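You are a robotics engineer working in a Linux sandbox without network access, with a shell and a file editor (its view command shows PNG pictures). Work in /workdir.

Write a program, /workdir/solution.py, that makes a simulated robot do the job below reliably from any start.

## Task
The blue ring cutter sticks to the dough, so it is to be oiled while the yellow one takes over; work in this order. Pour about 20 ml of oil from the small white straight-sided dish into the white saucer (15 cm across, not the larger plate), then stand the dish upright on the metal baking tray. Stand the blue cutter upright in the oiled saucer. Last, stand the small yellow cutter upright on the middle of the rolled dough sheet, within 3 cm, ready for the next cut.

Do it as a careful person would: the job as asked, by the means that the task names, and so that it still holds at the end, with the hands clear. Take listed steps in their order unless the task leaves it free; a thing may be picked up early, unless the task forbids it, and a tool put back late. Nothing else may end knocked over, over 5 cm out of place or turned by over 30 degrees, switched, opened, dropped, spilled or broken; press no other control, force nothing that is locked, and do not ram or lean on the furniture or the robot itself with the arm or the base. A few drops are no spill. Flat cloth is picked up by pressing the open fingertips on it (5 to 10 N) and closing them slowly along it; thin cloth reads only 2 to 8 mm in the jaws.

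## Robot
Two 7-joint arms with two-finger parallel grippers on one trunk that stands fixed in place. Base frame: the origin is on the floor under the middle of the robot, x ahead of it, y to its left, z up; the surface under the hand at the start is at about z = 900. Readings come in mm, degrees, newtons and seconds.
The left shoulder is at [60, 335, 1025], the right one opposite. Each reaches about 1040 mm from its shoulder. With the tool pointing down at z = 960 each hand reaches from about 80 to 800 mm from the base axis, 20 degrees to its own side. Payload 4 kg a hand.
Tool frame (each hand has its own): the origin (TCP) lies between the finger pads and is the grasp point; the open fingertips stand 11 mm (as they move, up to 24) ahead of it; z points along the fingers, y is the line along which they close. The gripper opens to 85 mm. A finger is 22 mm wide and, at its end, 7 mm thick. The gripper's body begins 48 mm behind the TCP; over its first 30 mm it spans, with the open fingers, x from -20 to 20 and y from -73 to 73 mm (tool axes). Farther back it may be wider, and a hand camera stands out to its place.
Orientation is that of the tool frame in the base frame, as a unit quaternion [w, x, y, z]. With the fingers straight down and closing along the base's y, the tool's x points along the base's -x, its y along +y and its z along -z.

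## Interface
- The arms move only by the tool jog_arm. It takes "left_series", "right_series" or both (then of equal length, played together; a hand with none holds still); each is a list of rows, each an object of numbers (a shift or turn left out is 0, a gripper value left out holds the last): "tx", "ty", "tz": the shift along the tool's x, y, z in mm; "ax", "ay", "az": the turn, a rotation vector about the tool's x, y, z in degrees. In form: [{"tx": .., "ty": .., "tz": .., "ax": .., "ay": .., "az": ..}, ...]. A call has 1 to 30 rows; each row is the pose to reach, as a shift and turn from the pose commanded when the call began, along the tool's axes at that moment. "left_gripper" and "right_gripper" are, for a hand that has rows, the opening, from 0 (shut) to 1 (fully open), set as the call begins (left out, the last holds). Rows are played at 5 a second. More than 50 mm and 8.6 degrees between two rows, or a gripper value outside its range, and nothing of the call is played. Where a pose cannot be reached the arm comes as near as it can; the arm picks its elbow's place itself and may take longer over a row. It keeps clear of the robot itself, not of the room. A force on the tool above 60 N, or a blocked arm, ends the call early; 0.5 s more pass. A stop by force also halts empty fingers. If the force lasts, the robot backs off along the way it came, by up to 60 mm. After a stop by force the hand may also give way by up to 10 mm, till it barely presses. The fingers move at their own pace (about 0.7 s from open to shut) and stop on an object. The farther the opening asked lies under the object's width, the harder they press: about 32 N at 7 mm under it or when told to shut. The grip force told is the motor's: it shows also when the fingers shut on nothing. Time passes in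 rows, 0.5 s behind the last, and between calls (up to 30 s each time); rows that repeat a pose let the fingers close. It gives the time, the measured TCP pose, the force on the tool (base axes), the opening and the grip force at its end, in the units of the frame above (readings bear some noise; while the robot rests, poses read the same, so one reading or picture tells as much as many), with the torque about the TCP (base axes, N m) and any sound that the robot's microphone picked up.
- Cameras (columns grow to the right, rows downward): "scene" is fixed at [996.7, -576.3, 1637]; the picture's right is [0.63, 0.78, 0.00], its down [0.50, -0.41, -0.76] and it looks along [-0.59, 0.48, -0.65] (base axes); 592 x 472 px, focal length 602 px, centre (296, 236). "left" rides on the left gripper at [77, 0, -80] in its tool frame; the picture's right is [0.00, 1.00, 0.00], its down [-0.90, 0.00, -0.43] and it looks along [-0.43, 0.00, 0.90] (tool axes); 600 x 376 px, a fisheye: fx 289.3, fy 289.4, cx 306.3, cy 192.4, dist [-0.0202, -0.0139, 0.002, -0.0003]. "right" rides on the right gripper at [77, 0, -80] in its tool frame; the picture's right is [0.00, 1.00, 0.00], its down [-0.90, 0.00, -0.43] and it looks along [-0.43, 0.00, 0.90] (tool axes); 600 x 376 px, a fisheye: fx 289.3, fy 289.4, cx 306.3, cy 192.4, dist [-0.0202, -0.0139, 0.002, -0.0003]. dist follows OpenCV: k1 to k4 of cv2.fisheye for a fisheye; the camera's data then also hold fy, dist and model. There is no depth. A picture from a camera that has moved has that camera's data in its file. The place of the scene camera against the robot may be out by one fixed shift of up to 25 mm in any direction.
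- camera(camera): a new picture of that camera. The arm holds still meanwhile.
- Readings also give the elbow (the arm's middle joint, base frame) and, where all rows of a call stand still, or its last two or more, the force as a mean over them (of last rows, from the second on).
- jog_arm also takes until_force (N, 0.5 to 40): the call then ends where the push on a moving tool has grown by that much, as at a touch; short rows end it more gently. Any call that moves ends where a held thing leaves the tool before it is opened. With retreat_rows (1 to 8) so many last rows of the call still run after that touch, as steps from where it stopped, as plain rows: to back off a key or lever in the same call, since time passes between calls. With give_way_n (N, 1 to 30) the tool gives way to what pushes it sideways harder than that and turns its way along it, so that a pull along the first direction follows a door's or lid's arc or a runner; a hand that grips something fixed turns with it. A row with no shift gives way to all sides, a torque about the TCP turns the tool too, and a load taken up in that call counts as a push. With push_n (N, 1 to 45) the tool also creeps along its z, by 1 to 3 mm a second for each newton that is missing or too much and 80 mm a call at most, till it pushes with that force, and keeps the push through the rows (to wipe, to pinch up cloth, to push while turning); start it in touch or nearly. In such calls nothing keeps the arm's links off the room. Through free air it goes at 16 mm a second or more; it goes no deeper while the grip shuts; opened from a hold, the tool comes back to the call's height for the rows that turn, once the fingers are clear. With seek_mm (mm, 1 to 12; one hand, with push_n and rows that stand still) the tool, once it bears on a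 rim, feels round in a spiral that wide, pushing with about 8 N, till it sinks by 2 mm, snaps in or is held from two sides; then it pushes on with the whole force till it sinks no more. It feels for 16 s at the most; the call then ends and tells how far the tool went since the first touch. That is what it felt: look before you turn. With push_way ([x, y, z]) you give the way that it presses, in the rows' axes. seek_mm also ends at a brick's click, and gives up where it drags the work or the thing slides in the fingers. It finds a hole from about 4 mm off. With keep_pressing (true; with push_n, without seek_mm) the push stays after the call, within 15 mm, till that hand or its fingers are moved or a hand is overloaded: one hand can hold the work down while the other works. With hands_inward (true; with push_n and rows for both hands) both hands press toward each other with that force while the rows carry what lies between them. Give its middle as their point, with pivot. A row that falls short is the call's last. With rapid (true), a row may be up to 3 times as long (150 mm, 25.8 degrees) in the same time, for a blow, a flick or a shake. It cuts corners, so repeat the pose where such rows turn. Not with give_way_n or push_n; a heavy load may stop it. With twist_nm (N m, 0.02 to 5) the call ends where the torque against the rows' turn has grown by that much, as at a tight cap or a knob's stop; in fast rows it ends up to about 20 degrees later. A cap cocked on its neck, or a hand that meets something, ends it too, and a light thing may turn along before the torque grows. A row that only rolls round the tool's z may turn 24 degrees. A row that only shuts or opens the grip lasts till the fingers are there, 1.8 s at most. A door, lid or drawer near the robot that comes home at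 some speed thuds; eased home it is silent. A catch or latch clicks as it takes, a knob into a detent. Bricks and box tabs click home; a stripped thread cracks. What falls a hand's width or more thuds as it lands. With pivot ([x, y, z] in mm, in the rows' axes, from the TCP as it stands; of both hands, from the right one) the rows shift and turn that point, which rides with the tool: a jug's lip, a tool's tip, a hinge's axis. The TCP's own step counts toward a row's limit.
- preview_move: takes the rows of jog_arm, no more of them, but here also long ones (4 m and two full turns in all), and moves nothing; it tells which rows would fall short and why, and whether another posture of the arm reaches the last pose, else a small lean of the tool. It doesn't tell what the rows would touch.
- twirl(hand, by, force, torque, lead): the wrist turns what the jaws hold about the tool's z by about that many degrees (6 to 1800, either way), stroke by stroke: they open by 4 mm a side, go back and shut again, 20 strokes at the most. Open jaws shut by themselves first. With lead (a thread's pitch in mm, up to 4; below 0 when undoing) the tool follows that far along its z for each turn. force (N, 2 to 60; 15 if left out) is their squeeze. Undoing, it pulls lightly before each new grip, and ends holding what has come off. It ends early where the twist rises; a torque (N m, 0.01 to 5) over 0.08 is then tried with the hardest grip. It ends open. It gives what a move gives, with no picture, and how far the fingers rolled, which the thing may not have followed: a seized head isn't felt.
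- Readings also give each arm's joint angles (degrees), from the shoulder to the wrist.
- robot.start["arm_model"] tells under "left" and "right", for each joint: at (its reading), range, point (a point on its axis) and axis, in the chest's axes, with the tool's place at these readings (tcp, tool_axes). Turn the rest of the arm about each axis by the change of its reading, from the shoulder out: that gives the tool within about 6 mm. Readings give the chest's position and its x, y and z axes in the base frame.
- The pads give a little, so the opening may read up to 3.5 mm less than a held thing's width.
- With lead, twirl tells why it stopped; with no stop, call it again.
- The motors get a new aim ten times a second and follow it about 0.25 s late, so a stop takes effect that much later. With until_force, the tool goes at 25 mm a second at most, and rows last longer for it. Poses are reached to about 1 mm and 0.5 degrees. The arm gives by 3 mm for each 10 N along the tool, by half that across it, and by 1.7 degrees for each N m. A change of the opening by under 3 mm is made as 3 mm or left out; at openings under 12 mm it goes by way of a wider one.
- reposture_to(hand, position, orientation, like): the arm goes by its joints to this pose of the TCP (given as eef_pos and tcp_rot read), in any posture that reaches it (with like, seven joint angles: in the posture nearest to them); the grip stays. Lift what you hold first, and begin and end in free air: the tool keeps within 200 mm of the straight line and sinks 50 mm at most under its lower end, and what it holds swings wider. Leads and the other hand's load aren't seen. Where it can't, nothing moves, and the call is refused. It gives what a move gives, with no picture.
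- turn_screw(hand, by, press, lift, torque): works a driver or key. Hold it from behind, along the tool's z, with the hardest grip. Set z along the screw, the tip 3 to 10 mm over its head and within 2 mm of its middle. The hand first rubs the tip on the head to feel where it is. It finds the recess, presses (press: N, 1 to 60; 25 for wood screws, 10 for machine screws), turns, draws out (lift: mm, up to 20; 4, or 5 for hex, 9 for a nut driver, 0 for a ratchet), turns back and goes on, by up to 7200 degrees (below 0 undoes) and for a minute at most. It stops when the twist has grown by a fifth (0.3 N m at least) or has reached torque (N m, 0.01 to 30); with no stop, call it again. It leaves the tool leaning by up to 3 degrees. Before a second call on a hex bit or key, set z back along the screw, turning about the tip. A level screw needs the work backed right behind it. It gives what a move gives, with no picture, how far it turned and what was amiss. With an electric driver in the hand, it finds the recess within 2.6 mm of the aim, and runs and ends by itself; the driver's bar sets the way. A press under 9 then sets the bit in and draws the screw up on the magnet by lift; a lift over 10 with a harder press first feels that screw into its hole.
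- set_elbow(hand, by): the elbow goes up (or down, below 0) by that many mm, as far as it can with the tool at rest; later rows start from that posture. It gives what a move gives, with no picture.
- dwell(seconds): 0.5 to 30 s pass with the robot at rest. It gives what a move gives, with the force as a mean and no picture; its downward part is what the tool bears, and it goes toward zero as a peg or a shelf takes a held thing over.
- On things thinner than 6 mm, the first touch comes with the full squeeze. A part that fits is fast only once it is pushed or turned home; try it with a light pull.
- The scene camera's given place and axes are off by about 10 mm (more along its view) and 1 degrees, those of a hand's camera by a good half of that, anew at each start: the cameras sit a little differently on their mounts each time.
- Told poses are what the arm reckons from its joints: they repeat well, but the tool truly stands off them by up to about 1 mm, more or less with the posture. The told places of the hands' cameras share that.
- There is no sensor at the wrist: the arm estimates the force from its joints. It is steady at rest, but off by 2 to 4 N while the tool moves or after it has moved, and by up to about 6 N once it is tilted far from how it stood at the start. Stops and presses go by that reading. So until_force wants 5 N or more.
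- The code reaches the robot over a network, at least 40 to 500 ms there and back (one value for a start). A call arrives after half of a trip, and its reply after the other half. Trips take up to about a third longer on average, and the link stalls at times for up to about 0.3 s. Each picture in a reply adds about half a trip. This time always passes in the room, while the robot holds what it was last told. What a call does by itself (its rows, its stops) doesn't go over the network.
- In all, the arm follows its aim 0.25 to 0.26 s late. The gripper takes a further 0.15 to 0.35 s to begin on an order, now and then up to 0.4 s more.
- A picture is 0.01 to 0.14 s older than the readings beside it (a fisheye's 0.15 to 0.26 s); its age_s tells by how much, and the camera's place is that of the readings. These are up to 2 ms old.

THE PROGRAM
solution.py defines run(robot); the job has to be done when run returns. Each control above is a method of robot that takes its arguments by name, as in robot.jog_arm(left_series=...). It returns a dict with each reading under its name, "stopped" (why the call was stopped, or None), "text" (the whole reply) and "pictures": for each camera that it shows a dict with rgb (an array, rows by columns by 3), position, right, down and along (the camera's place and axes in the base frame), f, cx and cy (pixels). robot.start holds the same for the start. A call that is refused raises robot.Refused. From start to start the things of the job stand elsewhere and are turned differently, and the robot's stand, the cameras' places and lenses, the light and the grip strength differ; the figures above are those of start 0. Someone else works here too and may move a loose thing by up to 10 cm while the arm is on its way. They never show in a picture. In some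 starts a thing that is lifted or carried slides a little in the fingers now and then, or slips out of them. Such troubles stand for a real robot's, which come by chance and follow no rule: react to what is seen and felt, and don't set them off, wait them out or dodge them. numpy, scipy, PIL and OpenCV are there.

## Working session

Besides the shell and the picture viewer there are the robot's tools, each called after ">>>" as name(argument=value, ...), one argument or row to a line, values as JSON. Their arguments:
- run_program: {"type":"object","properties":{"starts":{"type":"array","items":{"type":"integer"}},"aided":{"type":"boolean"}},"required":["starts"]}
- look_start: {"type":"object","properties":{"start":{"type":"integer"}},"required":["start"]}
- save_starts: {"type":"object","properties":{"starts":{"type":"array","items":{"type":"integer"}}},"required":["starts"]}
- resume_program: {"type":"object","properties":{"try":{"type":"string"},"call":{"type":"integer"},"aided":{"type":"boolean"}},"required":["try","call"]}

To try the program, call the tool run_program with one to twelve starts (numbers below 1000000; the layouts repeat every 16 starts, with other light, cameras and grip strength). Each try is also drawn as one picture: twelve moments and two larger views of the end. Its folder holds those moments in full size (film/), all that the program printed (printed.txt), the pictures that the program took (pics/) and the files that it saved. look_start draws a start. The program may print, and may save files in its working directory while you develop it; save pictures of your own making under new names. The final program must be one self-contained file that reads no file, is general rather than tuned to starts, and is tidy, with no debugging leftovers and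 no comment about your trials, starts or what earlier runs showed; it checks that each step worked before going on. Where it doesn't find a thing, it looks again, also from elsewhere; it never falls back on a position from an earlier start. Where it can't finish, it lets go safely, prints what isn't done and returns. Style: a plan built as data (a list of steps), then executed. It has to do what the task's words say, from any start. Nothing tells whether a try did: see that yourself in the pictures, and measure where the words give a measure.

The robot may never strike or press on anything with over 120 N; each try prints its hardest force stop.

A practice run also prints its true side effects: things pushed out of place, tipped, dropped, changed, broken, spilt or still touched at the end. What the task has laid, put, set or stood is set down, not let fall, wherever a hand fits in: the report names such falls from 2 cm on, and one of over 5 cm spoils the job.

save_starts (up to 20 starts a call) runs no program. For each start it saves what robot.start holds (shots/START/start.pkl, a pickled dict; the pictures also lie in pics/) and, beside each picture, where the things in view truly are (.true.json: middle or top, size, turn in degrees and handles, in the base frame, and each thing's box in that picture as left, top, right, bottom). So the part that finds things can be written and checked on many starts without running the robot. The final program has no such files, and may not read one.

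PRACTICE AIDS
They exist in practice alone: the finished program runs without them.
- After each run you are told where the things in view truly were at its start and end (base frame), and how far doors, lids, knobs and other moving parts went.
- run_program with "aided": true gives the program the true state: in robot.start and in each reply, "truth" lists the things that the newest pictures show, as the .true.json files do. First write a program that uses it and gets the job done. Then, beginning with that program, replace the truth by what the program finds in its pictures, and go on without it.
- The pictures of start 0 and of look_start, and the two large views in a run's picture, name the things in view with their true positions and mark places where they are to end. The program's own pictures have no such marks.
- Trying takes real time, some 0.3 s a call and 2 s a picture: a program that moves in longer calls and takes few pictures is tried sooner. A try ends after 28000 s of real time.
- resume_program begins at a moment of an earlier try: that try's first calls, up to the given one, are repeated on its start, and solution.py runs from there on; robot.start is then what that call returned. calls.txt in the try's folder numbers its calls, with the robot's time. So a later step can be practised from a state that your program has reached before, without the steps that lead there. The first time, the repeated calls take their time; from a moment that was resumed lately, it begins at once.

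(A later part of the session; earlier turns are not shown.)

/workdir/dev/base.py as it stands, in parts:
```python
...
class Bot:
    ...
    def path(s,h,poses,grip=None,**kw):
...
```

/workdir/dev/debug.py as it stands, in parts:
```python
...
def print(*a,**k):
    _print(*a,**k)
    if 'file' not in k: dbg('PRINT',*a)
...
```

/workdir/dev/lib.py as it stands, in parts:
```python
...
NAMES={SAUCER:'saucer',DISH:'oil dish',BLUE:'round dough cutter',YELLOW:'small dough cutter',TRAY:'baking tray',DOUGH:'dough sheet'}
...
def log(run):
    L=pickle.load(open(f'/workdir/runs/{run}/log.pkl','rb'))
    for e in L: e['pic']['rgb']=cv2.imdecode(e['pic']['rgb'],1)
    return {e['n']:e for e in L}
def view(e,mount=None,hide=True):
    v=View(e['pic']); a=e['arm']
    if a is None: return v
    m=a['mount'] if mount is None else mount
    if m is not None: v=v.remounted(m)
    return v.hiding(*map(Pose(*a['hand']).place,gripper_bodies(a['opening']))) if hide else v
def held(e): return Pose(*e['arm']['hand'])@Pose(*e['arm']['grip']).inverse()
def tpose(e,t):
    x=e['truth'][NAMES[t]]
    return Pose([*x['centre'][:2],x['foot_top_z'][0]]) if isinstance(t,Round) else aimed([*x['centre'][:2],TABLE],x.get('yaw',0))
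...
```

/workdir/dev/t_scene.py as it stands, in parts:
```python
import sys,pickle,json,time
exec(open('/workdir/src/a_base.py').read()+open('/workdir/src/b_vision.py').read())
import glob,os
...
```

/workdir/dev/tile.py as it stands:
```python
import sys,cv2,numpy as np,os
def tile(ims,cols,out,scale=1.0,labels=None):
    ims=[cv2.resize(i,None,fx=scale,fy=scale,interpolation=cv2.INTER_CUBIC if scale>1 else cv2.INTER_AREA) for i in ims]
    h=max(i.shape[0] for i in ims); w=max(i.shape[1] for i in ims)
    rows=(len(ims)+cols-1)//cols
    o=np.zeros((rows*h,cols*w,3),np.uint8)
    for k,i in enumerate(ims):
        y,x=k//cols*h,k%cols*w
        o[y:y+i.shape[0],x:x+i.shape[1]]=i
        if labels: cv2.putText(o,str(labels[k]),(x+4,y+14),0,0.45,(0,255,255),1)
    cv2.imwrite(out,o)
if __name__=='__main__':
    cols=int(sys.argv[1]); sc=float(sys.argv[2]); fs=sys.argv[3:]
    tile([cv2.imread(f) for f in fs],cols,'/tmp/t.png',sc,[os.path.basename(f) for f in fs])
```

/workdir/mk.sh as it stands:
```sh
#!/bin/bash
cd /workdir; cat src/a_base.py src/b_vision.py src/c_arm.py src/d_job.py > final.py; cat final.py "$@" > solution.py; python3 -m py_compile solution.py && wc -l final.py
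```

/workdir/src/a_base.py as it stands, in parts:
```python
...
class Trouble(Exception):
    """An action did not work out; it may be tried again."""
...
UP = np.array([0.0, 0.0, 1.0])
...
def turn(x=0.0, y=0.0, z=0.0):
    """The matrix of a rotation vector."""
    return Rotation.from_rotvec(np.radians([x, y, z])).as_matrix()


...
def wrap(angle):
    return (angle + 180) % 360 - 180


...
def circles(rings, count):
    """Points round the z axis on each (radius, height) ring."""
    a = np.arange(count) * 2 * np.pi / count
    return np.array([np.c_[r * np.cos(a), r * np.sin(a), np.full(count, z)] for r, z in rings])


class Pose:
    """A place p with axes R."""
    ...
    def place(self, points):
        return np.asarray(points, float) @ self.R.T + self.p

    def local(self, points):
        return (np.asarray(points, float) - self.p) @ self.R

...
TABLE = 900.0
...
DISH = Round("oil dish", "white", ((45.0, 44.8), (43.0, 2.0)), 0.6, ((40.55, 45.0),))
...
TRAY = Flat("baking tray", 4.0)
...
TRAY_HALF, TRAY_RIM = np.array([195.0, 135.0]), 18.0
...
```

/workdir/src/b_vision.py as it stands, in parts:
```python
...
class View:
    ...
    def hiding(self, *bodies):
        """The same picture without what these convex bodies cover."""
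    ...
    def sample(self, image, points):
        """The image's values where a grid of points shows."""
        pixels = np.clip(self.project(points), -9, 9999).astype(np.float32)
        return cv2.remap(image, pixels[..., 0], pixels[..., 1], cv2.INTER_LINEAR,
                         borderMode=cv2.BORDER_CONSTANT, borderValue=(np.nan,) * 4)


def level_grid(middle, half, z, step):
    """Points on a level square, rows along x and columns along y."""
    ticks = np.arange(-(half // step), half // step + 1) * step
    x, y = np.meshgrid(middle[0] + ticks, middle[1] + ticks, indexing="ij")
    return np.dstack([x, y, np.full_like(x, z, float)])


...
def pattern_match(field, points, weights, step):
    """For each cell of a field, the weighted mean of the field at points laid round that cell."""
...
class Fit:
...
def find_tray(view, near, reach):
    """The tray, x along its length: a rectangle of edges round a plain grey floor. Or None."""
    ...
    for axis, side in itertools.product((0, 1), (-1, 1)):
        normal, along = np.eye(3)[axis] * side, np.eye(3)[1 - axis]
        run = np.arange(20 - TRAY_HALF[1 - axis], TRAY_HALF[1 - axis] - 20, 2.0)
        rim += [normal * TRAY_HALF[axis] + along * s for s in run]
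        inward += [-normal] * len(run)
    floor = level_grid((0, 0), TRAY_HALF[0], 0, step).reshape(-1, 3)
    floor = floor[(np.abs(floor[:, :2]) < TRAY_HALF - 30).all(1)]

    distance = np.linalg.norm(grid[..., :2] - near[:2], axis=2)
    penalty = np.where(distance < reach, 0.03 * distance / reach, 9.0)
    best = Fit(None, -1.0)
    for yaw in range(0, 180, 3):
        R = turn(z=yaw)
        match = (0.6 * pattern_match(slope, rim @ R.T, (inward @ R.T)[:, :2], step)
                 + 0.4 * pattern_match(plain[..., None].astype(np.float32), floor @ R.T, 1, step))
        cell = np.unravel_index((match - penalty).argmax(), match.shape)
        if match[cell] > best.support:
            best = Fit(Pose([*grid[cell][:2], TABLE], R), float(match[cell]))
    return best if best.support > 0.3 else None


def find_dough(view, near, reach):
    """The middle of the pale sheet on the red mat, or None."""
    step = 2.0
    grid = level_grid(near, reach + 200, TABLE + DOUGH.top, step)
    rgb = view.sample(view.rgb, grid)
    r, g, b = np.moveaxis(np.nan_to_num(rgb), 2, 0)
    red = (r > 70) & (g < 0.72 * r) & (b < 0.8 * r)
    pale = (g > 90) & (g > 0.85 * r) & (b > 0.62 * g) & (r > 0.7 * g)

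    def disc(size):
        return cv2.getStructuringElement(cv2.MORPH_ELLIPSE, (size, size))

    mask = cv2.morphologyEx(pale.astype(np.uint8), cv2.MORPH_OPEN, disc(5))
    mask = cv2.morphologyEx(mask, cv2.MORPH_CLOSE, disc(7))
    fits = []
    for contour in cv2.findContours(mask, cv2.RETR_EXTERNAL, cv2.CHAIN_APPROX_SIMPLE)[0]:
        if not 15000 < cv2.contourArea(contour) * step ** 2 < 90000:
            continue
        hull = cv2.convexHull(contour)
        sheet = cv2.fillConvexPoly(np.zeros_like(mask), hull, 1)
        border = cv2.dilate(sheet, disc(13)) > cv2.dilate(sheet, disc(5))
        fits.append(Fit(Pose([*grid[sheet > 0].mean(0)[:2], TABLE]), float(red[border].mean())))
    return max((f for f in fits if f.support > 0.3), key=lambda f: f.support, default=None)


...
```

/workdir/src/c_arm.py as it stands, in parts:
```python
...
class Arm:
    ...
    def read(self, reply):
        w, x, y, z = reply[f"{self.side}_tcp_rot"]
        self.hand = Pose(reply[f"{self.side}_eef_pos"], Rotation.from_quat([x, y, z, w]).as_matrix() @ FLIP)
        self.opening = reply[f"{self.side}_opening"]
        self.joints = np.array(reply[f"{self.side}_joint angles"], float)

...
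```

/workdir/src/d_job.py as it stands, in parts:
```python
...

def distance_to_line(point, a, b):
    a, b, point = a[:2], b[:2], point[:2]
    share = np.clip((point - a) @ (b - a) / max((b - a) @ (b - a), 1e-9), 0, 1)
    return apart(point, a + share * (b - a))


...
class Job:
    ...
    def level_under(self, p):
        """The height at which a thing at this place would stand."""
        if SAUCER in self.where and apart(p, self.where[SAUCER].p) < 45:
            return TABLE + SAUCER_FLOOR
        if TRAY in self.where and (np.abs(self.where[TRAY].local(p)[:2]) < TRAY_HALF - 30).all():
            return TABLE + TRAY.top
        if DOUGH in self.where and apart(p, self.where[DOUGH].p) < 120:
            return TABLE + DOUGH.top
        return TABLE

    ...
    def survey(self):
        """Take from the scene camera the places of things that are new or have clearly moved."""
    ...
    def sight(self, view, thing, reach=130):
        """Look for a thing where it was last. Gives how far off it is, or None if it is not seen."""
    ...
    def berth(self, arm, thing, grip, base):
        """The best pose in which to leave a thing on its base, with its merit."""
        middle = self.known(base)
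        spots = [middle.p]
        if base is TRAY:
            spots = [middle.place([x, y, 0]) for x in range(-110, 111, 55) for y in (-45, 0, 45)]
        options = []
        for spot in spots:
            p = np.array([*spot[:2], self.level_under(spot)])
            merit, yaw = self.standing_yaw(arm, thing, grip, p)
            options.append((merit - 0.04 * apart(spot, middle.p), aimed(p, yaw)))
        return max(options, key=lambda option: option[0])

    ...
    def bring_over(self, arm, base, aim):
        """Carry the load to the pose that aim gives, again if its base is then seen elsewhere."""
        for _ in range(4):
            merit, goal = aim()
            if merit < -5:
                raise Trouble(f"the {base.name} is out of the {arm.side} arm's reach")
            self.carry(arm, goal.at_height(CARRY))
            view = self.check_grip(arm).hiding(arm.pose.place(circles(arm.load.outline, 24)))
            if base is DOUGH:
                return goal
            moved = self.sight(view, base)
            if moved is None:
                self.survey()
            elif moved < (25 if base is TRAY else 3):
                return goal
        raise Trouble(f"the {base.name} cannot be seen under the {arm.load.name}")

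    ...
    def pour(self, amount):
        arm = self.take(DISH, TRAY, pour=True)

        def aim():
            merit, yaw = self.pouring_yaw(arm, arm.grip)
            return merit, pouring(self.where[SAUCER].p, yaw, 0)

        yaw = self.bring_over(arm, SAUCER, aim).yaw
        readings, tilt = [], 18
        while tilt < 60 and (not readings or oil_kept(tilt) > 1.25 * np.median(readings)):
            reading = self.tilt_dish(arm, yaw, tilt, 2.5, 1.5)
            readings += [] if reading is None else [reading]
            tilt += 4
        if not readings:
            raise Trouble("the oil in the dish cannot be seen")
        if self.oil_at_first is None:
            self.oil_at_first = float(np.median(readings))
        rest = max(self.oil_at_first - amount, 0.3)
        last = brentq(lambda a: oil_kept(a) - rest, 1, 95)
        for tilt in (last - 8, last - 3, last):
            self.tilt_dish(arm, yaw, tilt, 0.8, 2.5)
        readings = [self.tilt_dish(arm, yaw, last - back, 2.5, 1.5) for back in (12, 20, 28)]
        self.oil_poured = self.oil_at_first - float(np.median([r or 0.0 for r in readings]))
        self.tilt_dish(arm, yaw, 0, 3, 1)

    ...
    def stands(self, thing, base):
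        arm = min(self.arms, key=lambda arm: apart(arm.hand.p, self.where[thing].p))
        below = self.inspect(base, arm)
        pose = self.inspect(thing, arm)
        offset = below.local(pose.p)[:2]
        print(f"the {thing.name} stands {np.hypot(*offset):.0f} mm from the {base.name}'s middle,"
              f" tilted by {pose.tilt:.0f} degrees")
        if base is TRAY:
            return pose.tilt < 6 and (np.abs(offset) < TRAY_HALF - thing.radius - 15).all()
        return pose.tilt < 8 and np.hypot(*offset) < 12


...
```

View /tmp/t.png

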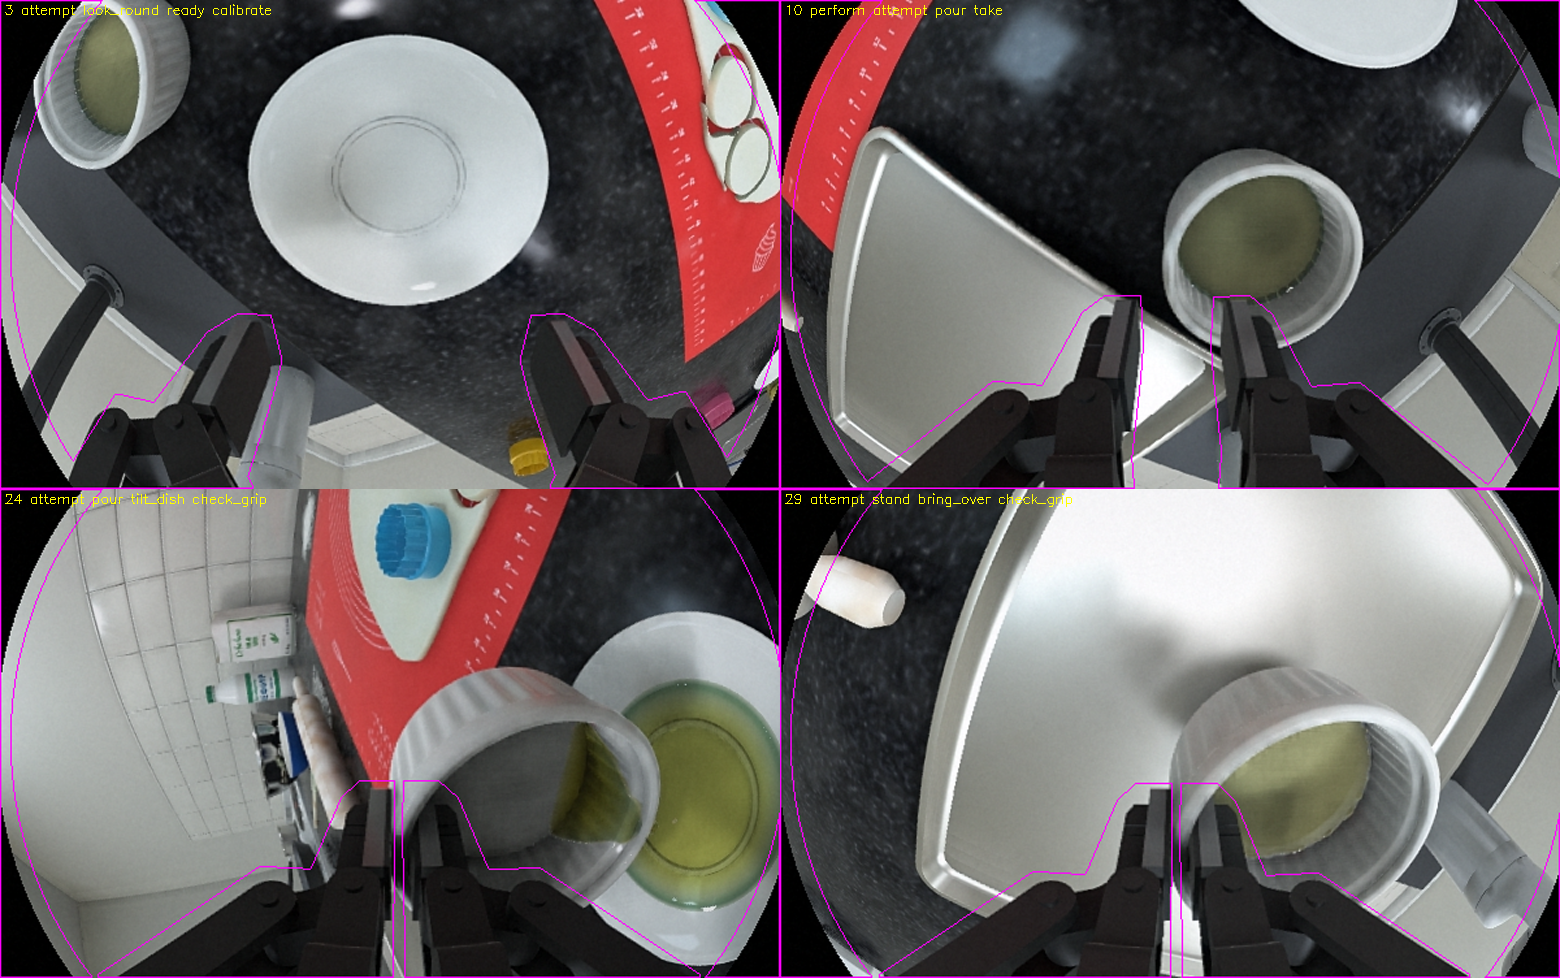

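```bash
cd /workdir; python3 - <<'E'
p='src/b_vision.py'; s=open(p).read()
old=s[s.index("    distance = np.linalg.norm(grid[..., :2] - near[:2], axis=2)\n    penalty"):s.index("def find_dough")]
new='''    distance = np.linalg.norm(grid[..., :2] - near[:2], axis=2)
    penalty = np.where(distance < reach, 0.03 * distance / reach, 9.0)
    options = []
    for yaw in range(0, 180, 3):
        R = turn(z=yaw)
        match = (0.6 * pattern_match(slope, rim @ R.T, (inward @ R.T)[:, :2], step)
                 + 0.4 * pattern_match(plain[..., None].astype(np.float32), floor @ R.T, 1, step))
        cell = np.unravel_index((match - penalty).argmax(), match.shape)
        options.append((float(match[cell]), Pose([*grid[cell][:2], TABLE], R)))
    match, pose = max(options, key=lambda option: option[0])
    seen = np.mean([np.isfinite(view.sample(white, pose.place(part + TRAY_RIM * UP)[None])).mean()
                    for part in (rim, floor)])
    return Fit(pose, match / seen, seen) if seen > 0.25 and match > 0.4 * seen else None


'''
s=s.replace(old,new); open(p,'w').write(s)
E
cat > /tmp/a.py <<'E'
import sys,time; sys.path.insert(0,'/workdir/dev')
from lib import *
for run in ('011_start0','011_start3'):
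  L=log(run)
  for n,e in L.items():
    if n>45: break
    if 'bring_over' in e['stack'] or n<12:
        v=view(e)
        if e['arm'] and e['arm']['load']: v=v.hiding(held(e).place(circles(DISH.outline,24)))
        if NAMES[TRAY] not in e['truth']: continue
        t=tpose(e,TRAY); t0=time.time()
        out=[]
        for off in ([0,0,0],[70,-60,0]):
            r=find_tray(v,t.p+off,130)
            out.append(r and '%s yaw %.0f sup %.2f seen %.2f'%(np.round(r.pose.p-t.p)[:2],wrap(2*(r.pose.yaw-t.yaw))/2,r.support,r.seen))
        print(run,n,e['cam'],e['stack'][-3:],out,'%.1f'%(time.time()-t0))
E
python3 /tmp/a.py; cat dev/t_scene.py
```

```text
011_start0 1 scene ['perform', 'attempt', 'look_round'] ['[-5. 40.] yaw 0 sup 0.63 seen 1.00', '[-5. 40.] yaw 0 sup 0.63 seen 1.00'] 0.6
011_start0 2 left ['ready', 'calibrate', 'face'] [None, None] 0.6
011_start0 3 left ['look_round', 'ready', 'calibrate'] [None, None] 0.6
011_start0 4 left ['look_round', 'ready', 'calibrate'] [None, None] 0.6
011_start0 5 left ['look_round', 'ready', 'calibrate'] [None, None] 0.6
011_start0 6 left ['look_round', 'ready', 'calibrate'] [None, None] 0.5
011_start0 7 scene ['perform', 'attempt', 'look_round'] ['[-5. 40.] yaw 0 sup 0.63 seen 1.00', '[-5. 40.] yaw 0 sup 0.63 seen 1.00'] 0.5
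011_start0 8 scene ['attempt', 'look_round', 'align_scene_camera'] ['[-5. 40.] yaw 0 sup 0.63 seen 1.00', '[-5. 40.] yaw 0 sup 0.63 seen 1.00'] 0.5
011_start0 9 scene ['attempt', 'pour', 'take'] ['[-5. 40.] yaw 0 sup 0.62 seen 1.00', '[-5. 40.] yaw 0 sup 0.62 seen 1.00'] 0.6
011_start0 10 left ['attempt', 'pour', 'take'] ['[-5. -5.] yaw 0 sup 0.67 seen 0.53', '[-5. -5.] yaw 0 sup 0.67 seen 0.53'] 0.8
011_start0 11 left ['attempt', 'pour', 'take'] ['[ -30. -115.] yaw -57 sup 0.48 seen 0.34', '[ -30. -115.] yaw -57 sup 0.48 seen 0.34'] 0.8
011_start0 14 left ['pour', 'bring_over', 'check_grip'] [None, None] 0.8
011_start0 29 left ['stand', 'bring_over', 'check_grip'] ['[-5. 40.] yaw 3 sup 0.65 seen 0.39', '[-5. 40.] yaw 3 sup 0.65 seen 0.39'] 0.7
011_start0 30 scene ['attempt', 'stand', 'bring_over'] ['[-5. 35.] yaw 0 sup 0.47 seen 1.00', '[-5. 35.] yaw 0 sup 0.47 seen 1.00'] 0.7
011_start0 31 left ['stand', 'bring_over', 'check_grip'] ['[ 0. -5.] yaw 0 sup 0.64 seen 0.40', '[ 0. -5.] yaw 0 sup 0.64 seen 0.40'] 0.7
011_start0 32 scene ['attempt', 'stand', 'bring_over'] ['[-5. 35.] yaw 0 sup 0.47 seen 1.00', '[-5. 35.] yaw 0 sup 0.47 seen 1.00'] 0.7
011_start0 33 left ['stand', 'bring_over', 'check_grip'] ['[-5. 40.] yaw 3 sup 0.64 seen 0.39', '[-5. 40.] yaw 3 sup 0.64 seen 0.39'] 0.6
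011_start0 34 scene ['attempt', 'stand', 'bring_over'] ['[-5. 35.] yaw 0 sup 0.47 seen 1.00', '[-5. 35.] yaw 0 sup 0.47 seen 1.00'] 0.6
011_start0 35 left ['stand', 'bring_over', 'check_grip'] ['[-5. 40.] yaw 3 sup 0.64 seen 0.39', '[-5. 40.] yaw 3 sup 0.64 seen 0.39'] 0.5
011_start0 36 scene ['attempt', 'stand', 'bring_over'] ['[-5. 35.] yaw 0 sup 0.47 seen 1.00', '[-5. 35.] yaw 0 sup 0.47 seen 1.00'] 0.6
011_start0 43 left ['stand', 'bring_over', 'check_grip'] ['[0. 0.] yaw 0 sup 0.63 seen 0.41', '[0. 0.] yaw 0 sup 0.63 seen 0.41'] 0.7
011_start0 44 scene ['attempt', 'stand', 'bring_over'] ['[-5. 35.] yaw 0 sup 0.49 seen 1.00', '[-5. 35.] yaw 0 sup 0.49 seen 1.00'] 0.7
011_start0 45 left ['stand', 'bring_over', 'check_grip'] ['[0. 0.] yaw 0 sup 0.63 seen 0.41', '[ 0. -5.] yaw 0 sup 0.63 seen 0.41'] 0.7
011_start3 1 scene ['perform', 'attempt', 'look_round'] ['[-20.  15.] yaw 0 sup 0.57 seen 1.00', '[-20.  15.] yaw 0 sup 0.57 seen 1.00'] 0.7
011_start3 2 right ['ready', 'calibrate', 'face'] [None, None] 0.7
011_start3 3 right ['look_round', 'ready', 'calibrate'] [None, None] 0.7
011_start3 4 right ['look_round', 'ready', 'calibrate'] [None, None] 0.8
011_start3 5 right ['look_round', 'ready', 'calibrate'] [None, None] 0.7
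011_start3 6 right ['look_round', 'ready', 'calibrate'] [None, None] 0.7
011_start3 7 scene ['perform', 'attempt', 'look_round'] ['[-20.  15.] yaw 0 sup 0.57 seen 1.00', '[-20.  15.] yaw 0 sup 0.57 seen 1.00'] 0.7
011_start3 8 scene ['attempt', 'look_round', 'align_scene_camera'] ['[-20.  15.] yaw 0 sup 0.57 seen 1.00', '[-20.  15.] yaw 0 sup 0.57 seen 1.00'] 0.7
011_start3 9 scene ['attempt', 'pour', 'take'] ['[-20.  15.] yaw 0 sup 0.57 seen 1.00', '[-20.  15.] yaw 0 sup 0.57 seen 1.00'] 0.6
011_start3 10 right ['attempt', 'pour', 'take'] ['[ 55. -65.] yaw -90 sup 0.70 seen 0.32', '[ 60. -65.] yaw -90 sup 0.70 seen 0.31'] 0.6
011_start3 11 right ['attempt', 'pour', 'take'] [None, None] 0.6
011_start3 14 right ['pour', 'bring_over', 'check_grip'] [None, None] 0.8
011_start3 29 right ['stand', 'bring_over', 'check_grip'] ['[-10. -25.] yaw 9 sup 0.49 seen 0.39', '[-10. -35.] yaw 9 sup 0.49 seen 0.39'] 0.7
011_start3 30 scene ['attempt', 'stand', 'bring_over'] ['[-15.  15.] yaw 0 sup 0.49 seen 1.00', '[-15.  15.] yaw 0 sup 0.49 seen 1.00'] 0.8
011_start3 31 right ['stand', 'bring_over', 'check_grip'] ['[ -5. -20.] yaw 6 sup 0.50 seen 0.39', '[ -5. -30.] yaw 6 sup 0.50 seen 0.39'] 0.8
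011_start3 32 scene ['attempt', 'stand', 'bring_over'] ['[-15.  15.] yaw 0 sup 0.49 seen 1.00', '[-15.  15.] yaw 0 sup 0.49 seen 1.00'] 0.8
011_start3 33 right ['stand', 'bring_over', 'check_grip'] ['[ -5. -20.] yaw 6 sup 0.51 seen 0.39', '[ -5. -30.] yaw 6 sup 0.50 seen 0.39'] 0.8
011_start3 34 scene ['attempt', 'stand', 'bring_over'] ['[-15.  15.] yaw 0 sup 0.49 seen 1.00', '[-15.  15.] yaw 0 sup 0.49 seen 1.00'] 0.8
011_start3 35 right ['stand', 'bring_over', 'check_grip'] ['[ -5. -20.] yaw 6 sup 0.52 seen 0.39', '[ -5. -30.] yaw 6 sup 0.52 seen 0.39'] 0.8
011_start3 36 scene ['attempt', 'stand', 'bring_over'] ['[-15.  15.] yaw 0 sup 0.49 seen 1.00', '[-15.  15.] yaw 0 sup 0.49 seen 1.00'] 0.8
011_start3 43 right ['stand', 'bring_over', 'check_grip'] ['[ -5. -20.] yaw 6 sup 0.50 seen 0.39', '[ -5. -30.] yaw 6 sup 0.49 seen 0.39'] 0.8
011_start3 44 scene ['attempt', 'stand', 'bring_over'] ['[-15.  15.] yaw 0 sup 0.49 seen 1.00', '[-15.  15.] yaw 0 sup 0.49 seen 1.00'] 0.7
011_start3 45 right ['stand', 'bring_over', 'check_grip'] ['[-5. -5.] yaw 3 sup 0.51 seen 0.38', '[ -5. -30.] yaw 6 sup 0.50 seen 0.39'] 0.8
import sys,pickle,json,time
exec(open('/workdir/src/a_base.py').read()+open('/workdir/src/b_vision.py').read())
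import glob,os
NAMES={SAUCER:'saucer',DISH:'oil dish',BLUE:'round dough cutter',YELLOW:'small dough cutter',TRAY:'baking tray',DOUGH:'dough sheet'}
for s in (list(map(int,sys.argv[1:])) or sorted(map(int,os.listdir('/workdir/shots')))):
    st=pickle.load(open(f'/workdir/shots/{s}/start.pkl','rb')); T={}
    for x in json.load(open(f'/workdir/shots/{s}/pics/000_scene.true.json'))['things']: T.setdefault(x['name'],x)
    v=View(st['pictures']['scene']); o=[]; t0=time.time()
    for th in (SAUCER,DISH,BLUE,YELLOW):
        f=find_round(v,th,*WORKSPACE,TABLE+4,(30,30,30,0,0))
        o.append('%s %s'%(th.name[:4],'NONE' if f is None else '%.2f %s'%(f.support,np.round(f.pose.p-[*T[NAMES[th]]['centre'][:2],T[NAMES[th]]['foot_top_z'][0]]).astype(int))))
    f=find_tray(v,*WORKSPACE); sc,p=f.support,f.pose; o.append('tray %.2f %s %d'%(sc,np.round(p.p-T['baking tray']['centre'])[:2].astype(int),wrap(2*(p.yaw-T['baking tray']['yaw']))/2))
    d=find_dough(v,*WORKSPACE); o.append('dough NONE' if d is None else 'dough %.2f %s'%(d[0],np.round(d[1].p-T['dough sheet']['centre'])[:2].astype(int)))
    print(s,' | '.join(o),'%.1fs'%(time.time()-t0))
```

```bash
cd /workdir; cat > /tmp/a.py <<'E'
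import sys,time; sys.path.insert(0,'/workdir/dev')
from lib import *
ims=[]
for run,n in (('011_start0',8),('011_start0',29),('011_start0',10),('011_start3',8),('011_start3',29),('011_start3',10)):
    e=log(run)[n]; v=view(e); t=tpose(e,TRAY)
    g=level_grid((0,0),260,18,1.0); im=np.nan_to_num(v.sample(v.rgb,t.place(g)))[...,::-1].astype(np.uint8).copy()
    cv2.rectangle(im,(260-135,260-195),(260+135,260+195),(0,255,0),1); ims.append(im)
tile(ims,3,'/tmp/t.png')
E
python3 /tmp/a.py
```

```text
(no output)
```

View /tmp/t.png

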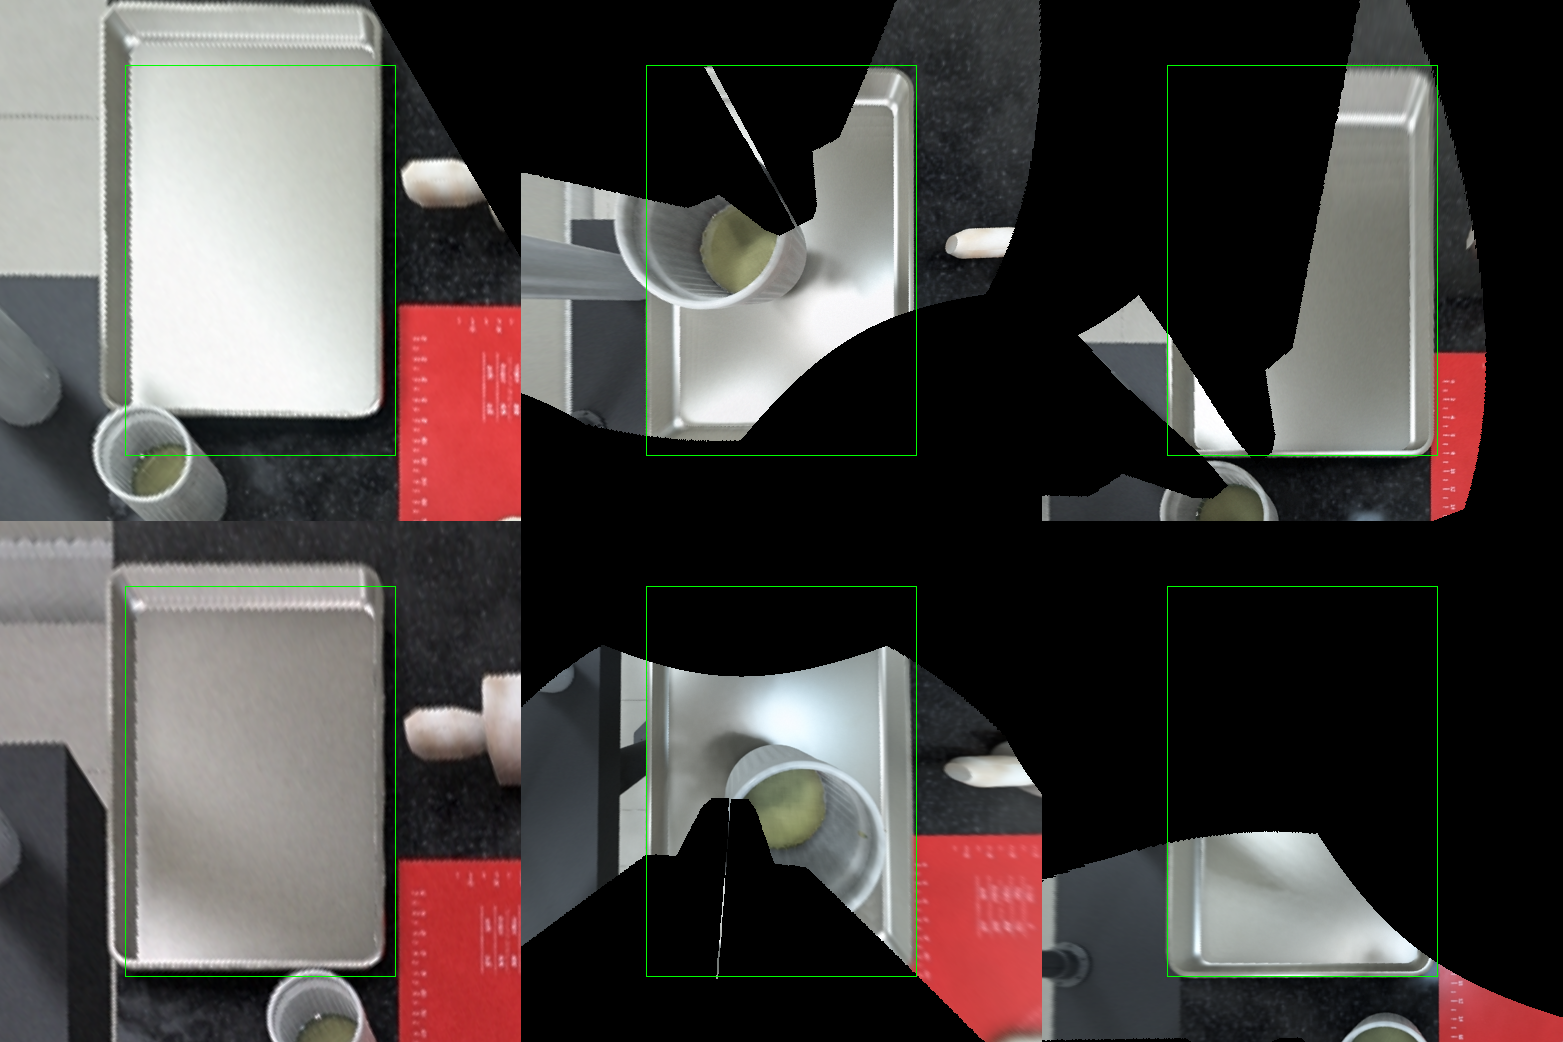

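```bash
cd /workdir; python3 - <<'E'
p='src/d_job.py'; s=open(p).read()
old=s[s.index("            moved = self.sight(view, base)\n"):s.index('        raise Trouble(f"the {base.name} cannot be seen under')]
new='''            moved = self.sight(view, base)
            if moved is None:
                self.survey()
            elif moved < 3 or base is TRAY and within_tray(self.where[TRAY], goal.p, 80):
                return goal
'''
s=s.replace(old,new)
s=s.replace('''def distance_to_line(''','''def within_tray(tray, p, margin):
    return bool((np.abs(tray.local(p)[:2]) < TRAY_HALF - margin).all())


def distance_to_line(''')
s=s.replace("(np.abs(self.where[TRAY].local(p)[:2]) < TRAY_HALF - 30).all():","within_tray(self.where[TRAY], p, 30):")
s=s.replace("pose.tilt < 6 and (np.abs(offset) < TRAY_HALF - thing.radius - 15).all()","pose.tilt < 6 and within_tray(below, pose.p, thing.radius + 15)")
s=s.replace("for x in range(-110, 111, 55) for y in (-45, 0, 45)]","for x in range(-90, 91, 45) for y in (-35, 0, 35)]")
s=s.replace("            tilt += 4\n","            tilt += 6\n")
open(p,'w').write(s)
E
./mk.sh dev/debug.py
```

```text
1094 final.py
```

>>> run_program(
  starts=[0,3,5,10],
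  aided=true,
)

```text
start 0: the program ran to its end; ended at 555 s after 292 calls; force stops 0; side effects: none; picture: runs/012_start0/film.png
truly, at the start (base frame, mm): oil dish middle [386.0, 60.0, 923.0], turned -172.0 degrees; saucer middle [459.0, -92.0, 910.0], turned 2.0 degrees; baking tray middle [455.0, 320.0, 909.0], turned -90.0 degrees; round dough cutter middle [702.0, -82.0, 925.0], turned -83.0 degrees; small dough cutter middle [382.0, -464.0, 917.0], turned -57.0 degrees; dough sheet middle [789.0, -116.0, 904.0]; dough scrap middle [652.0, -195.0, 904.0]; dough round middle [674.0, -154.0, 906.0]
truly, at the end (base frame, mm): oil dish middle [451.0, 325.0, 927.0], turned 176.0 degrees; saucer middle [459.0, -92.0, 910.0], turned 2.0 degrees; baking tray middle [455.0, 320.0, 909.0], turned -90.0 degrees; round dough cutter middle [702.0, -82.0, 925.0], turned -83.0 degrees; small dough cutter middle [382.0, -464.0, 917.0], turned -57.0 degrees; dough sheet middle [789.0, -116.0, 904.0]; large dough cutter middle [660.0, -700.0, 917.0], turned -40.0 degrees
truly, parts that move: top left chest drawer slides from 0 (shut) to 475 (open) mm: 0 at the start, 0 to 0 on the way, 0 at the end; left table cupboard door turns from 0 (shut) to 108 (open) degrees: 0 at the start, 0 to 0 on the way, 0 at the end; second left chest drawer slides from 0 (shut) to 475 (open) mm: 0 at the start, 0 to 0 on the way, 0 at the end
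20.9 ml of 28.6 ml poured
the oil dish cannot be seen clearly
the oil dish cannot be seen clearly
the oil dish cannot be seen clearly
the oil dish is not between the fingers
the oil dish is not between the fingers
not done: stand the dish on the baking tray
not done: stand the blue cutter in the saucer
not done: stand the yellow cutter on the middle of the dough

start 3: the program ran to its end; ended at 999 s after 411 calls; force stops 0; side effects: none; picture: runs/012_start3/film.png
truly, at the start (base frame, mm): oil dish middle [589.0, -107.0, 923.0], turned 160.0 degrees; saucer middle [434.0, -464.0, 910.0], turned 126.0 degrees; baking tray middle [505.0, 170.0, 909.0], turned -90.0 degrees; round dough cutter middle [752.0, -232.0, 925.0], turned -83.0 degrees; small dough cutter middle [585.0, -491.0, 917.0], turned 105.0 degrees; dough sheet middle [839.0, -266.0, 904.0]; dough scrap middle [702.0, -345.0, 904.0]; dough round middle [734.0, -364.0, 905.0]; dough round middle [724.0, -304.0, 906.0]
truly, at the end (base frame, mm): oil dish middle [501.0, 170.0, 927.0], turned -161.0 degrees; saucer middle [434.0, -464.0, 910.0], turned 126.0 degrees; baking tray middle [505.0, 170.0, 909.0], turned -90.0 degrees; round dough cutter middle [752.0, -232.0, 925.0], turned -83.0 degrees; small dough cutter middle [585.0, -491.0, 917.0], turned 105.0 degrees; dough sheet middle [839.0, -266.0, 904.0]
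truly, parts that move: top left chest drawer slides from 0 (shut) to 475 (open) mm: 0 at the start, 0 to 0 on the way, 0 at the end
20.5 ml of 28.2 ml poured
the oil dish cannot be seen clearly
the oil dish cannot be seen clearly
the oil dish cannot be seen clearly
the oil dish cannot be seen clearly
the oil dish cannot be seen clearly
not done: stand the dish on the baking tray
not done: stand the blue cutter in the saucer
not done: stand the yellow cutter on the middle of the dough

start 5: the program ran to its end; ended at 537 s after 274 calls; force stops 0; side effects: none; picture: runs/012_start5/film.png
truly, at the start (base frame, mm): oil dish middle [420.0, 0.0, 923.0], turned -90.0 degrees; saucer middle [421.0, -134.0, 910.0], turned 90.0 degrees; baking tray middle [405.0, 270.0, 909.0], turned -90.0 degrees; round dough cutter middle [652.0, -132.0, 925.0], turned -83.0 degrees; small dough cutter middle [457.0, -393.0, 917.0], turned -97.0 degrees; dough sheet middle [739.0, -166.0, 904.0]; dough scrap middle [602.0, -245.0, 904.0]; dough round middle [624.0, -204.0, 906.0]; dough round middle [634.0, -264.0, 905.0]
truly, at the end (base frame, mm): oil dish middle [405.0, 266.0, 927.0], turned -86.0 degrees; saucer middle [421.0, -134.0, 910.0], turned 90.0 degrees; baking tray middle [405.0, 270.0, 909.0], turned -90.0 degrees; round dough cutter middle [652.0, -132.0, 925.0], turned -83.0 degrees; small dough cutter middle [457.0, -393.0, 917.0], turned -97.0 degrees; dough sheet middle [739.0, -166.0, 904.0]; large dough cutter middle [610.0, -750.0, 917.0], turned -40.0 degrees
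truly, parts that move: top left chest drawer slides from 0 (shut) to 475 (open) mm: 0 at the start, 0 to 0 on the way, 0 at the end; second left chest drawer slides from 0 (shut) to 475 (open) mm: 0 at the start, 0 to 0 on the way, 0 at the end
20.3 ml of 27.0 ml poured
the oil dish is nowhere to be seen
the oil dish is nowhere to be seen
the oil dish is nowhere to be seen
the oil dish is nowhere to be seen
the oil dish is nowhere to be seen
not done: stand the dish on the baking tray
not done: stand the blue cutter in the saucer
not done: stand the yellow cutter on the middle of the dough

start 10: the program ran to its end; ended at 889 s after 479 calls; force stops 0; side effects: none; picture: runs/012_start10/film.png
truly, at the start (base frame, mm): oil dish middle [337.0, 34.0, 923.0], turned -5.0 degrees; saucer middle [330.0, -272.0, 910.0], turned 176.0 degrees; baking tray middle [405.0, 320.0, 909.0], turned -90.0 degrees; round dough cutter middle [652.0, -82.0, 925.0], turned -83.0 degrees; small dough cutter middle [465.0, -286.0, 917.0], turned 134.0 degrees; dough sheet middle [739.0, -116.0, 904.0]; dough scrap middle [602.0, -195.0, 904.0]
truly, at the end (base frame, mm): oil dish middle [404.0, 320.0, 927.0], turned 44.0 degrees; saucer middle [330.0, -272.0, 910.0], turned 176.0 degrees; baking tray middle [405.0, 320.0, 909.0], turned -90.0 degrees; round dough cutter middle [652.0, -82.0, 925.0], turned -83.0 degrees; small dough cutter middle [465.0, -286.0, 917.0], turned 134.0 degrees; dough sheet middle [739.0, -116.0, 904.0]; large dough cutter middle [610.0, -700.0, 917.0], turned -40.0 degrees
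truly, parts that move: top left chest drawer slides from 0 (shut) to 475 (open) mm: 0 at the start, 0 to 0 on the way, 0 at the end; left table cupboard door turns from 0 (shut) to 108 (open) degrees: 0 at the start, 0 to 0 on the way, 0 at the end; second left chest drawer slides from 0 (shut) to 475 (open) mm: 0 at the start, 0 to 0 on the way, 0 at the end
the left arm did not arrive: out of reach
the left arm did not arrive: out of reach
the left arm did not arrive: out of reach
the left arm did not arrive: out of reach
20.7 ml of 27.2 ml poured
the oil dish cannot be seen clearly
the oil dish is nowhere to be seen
the oil dish is nowhere to be seen
the oil dish is nowhere to be seen
the oil dish is nowhere to be seen
not done: stand the dish on the baking tray
not done: stand the blue cutter in the saucer
not done: stand the yellow cutter on the middle of the dough
```

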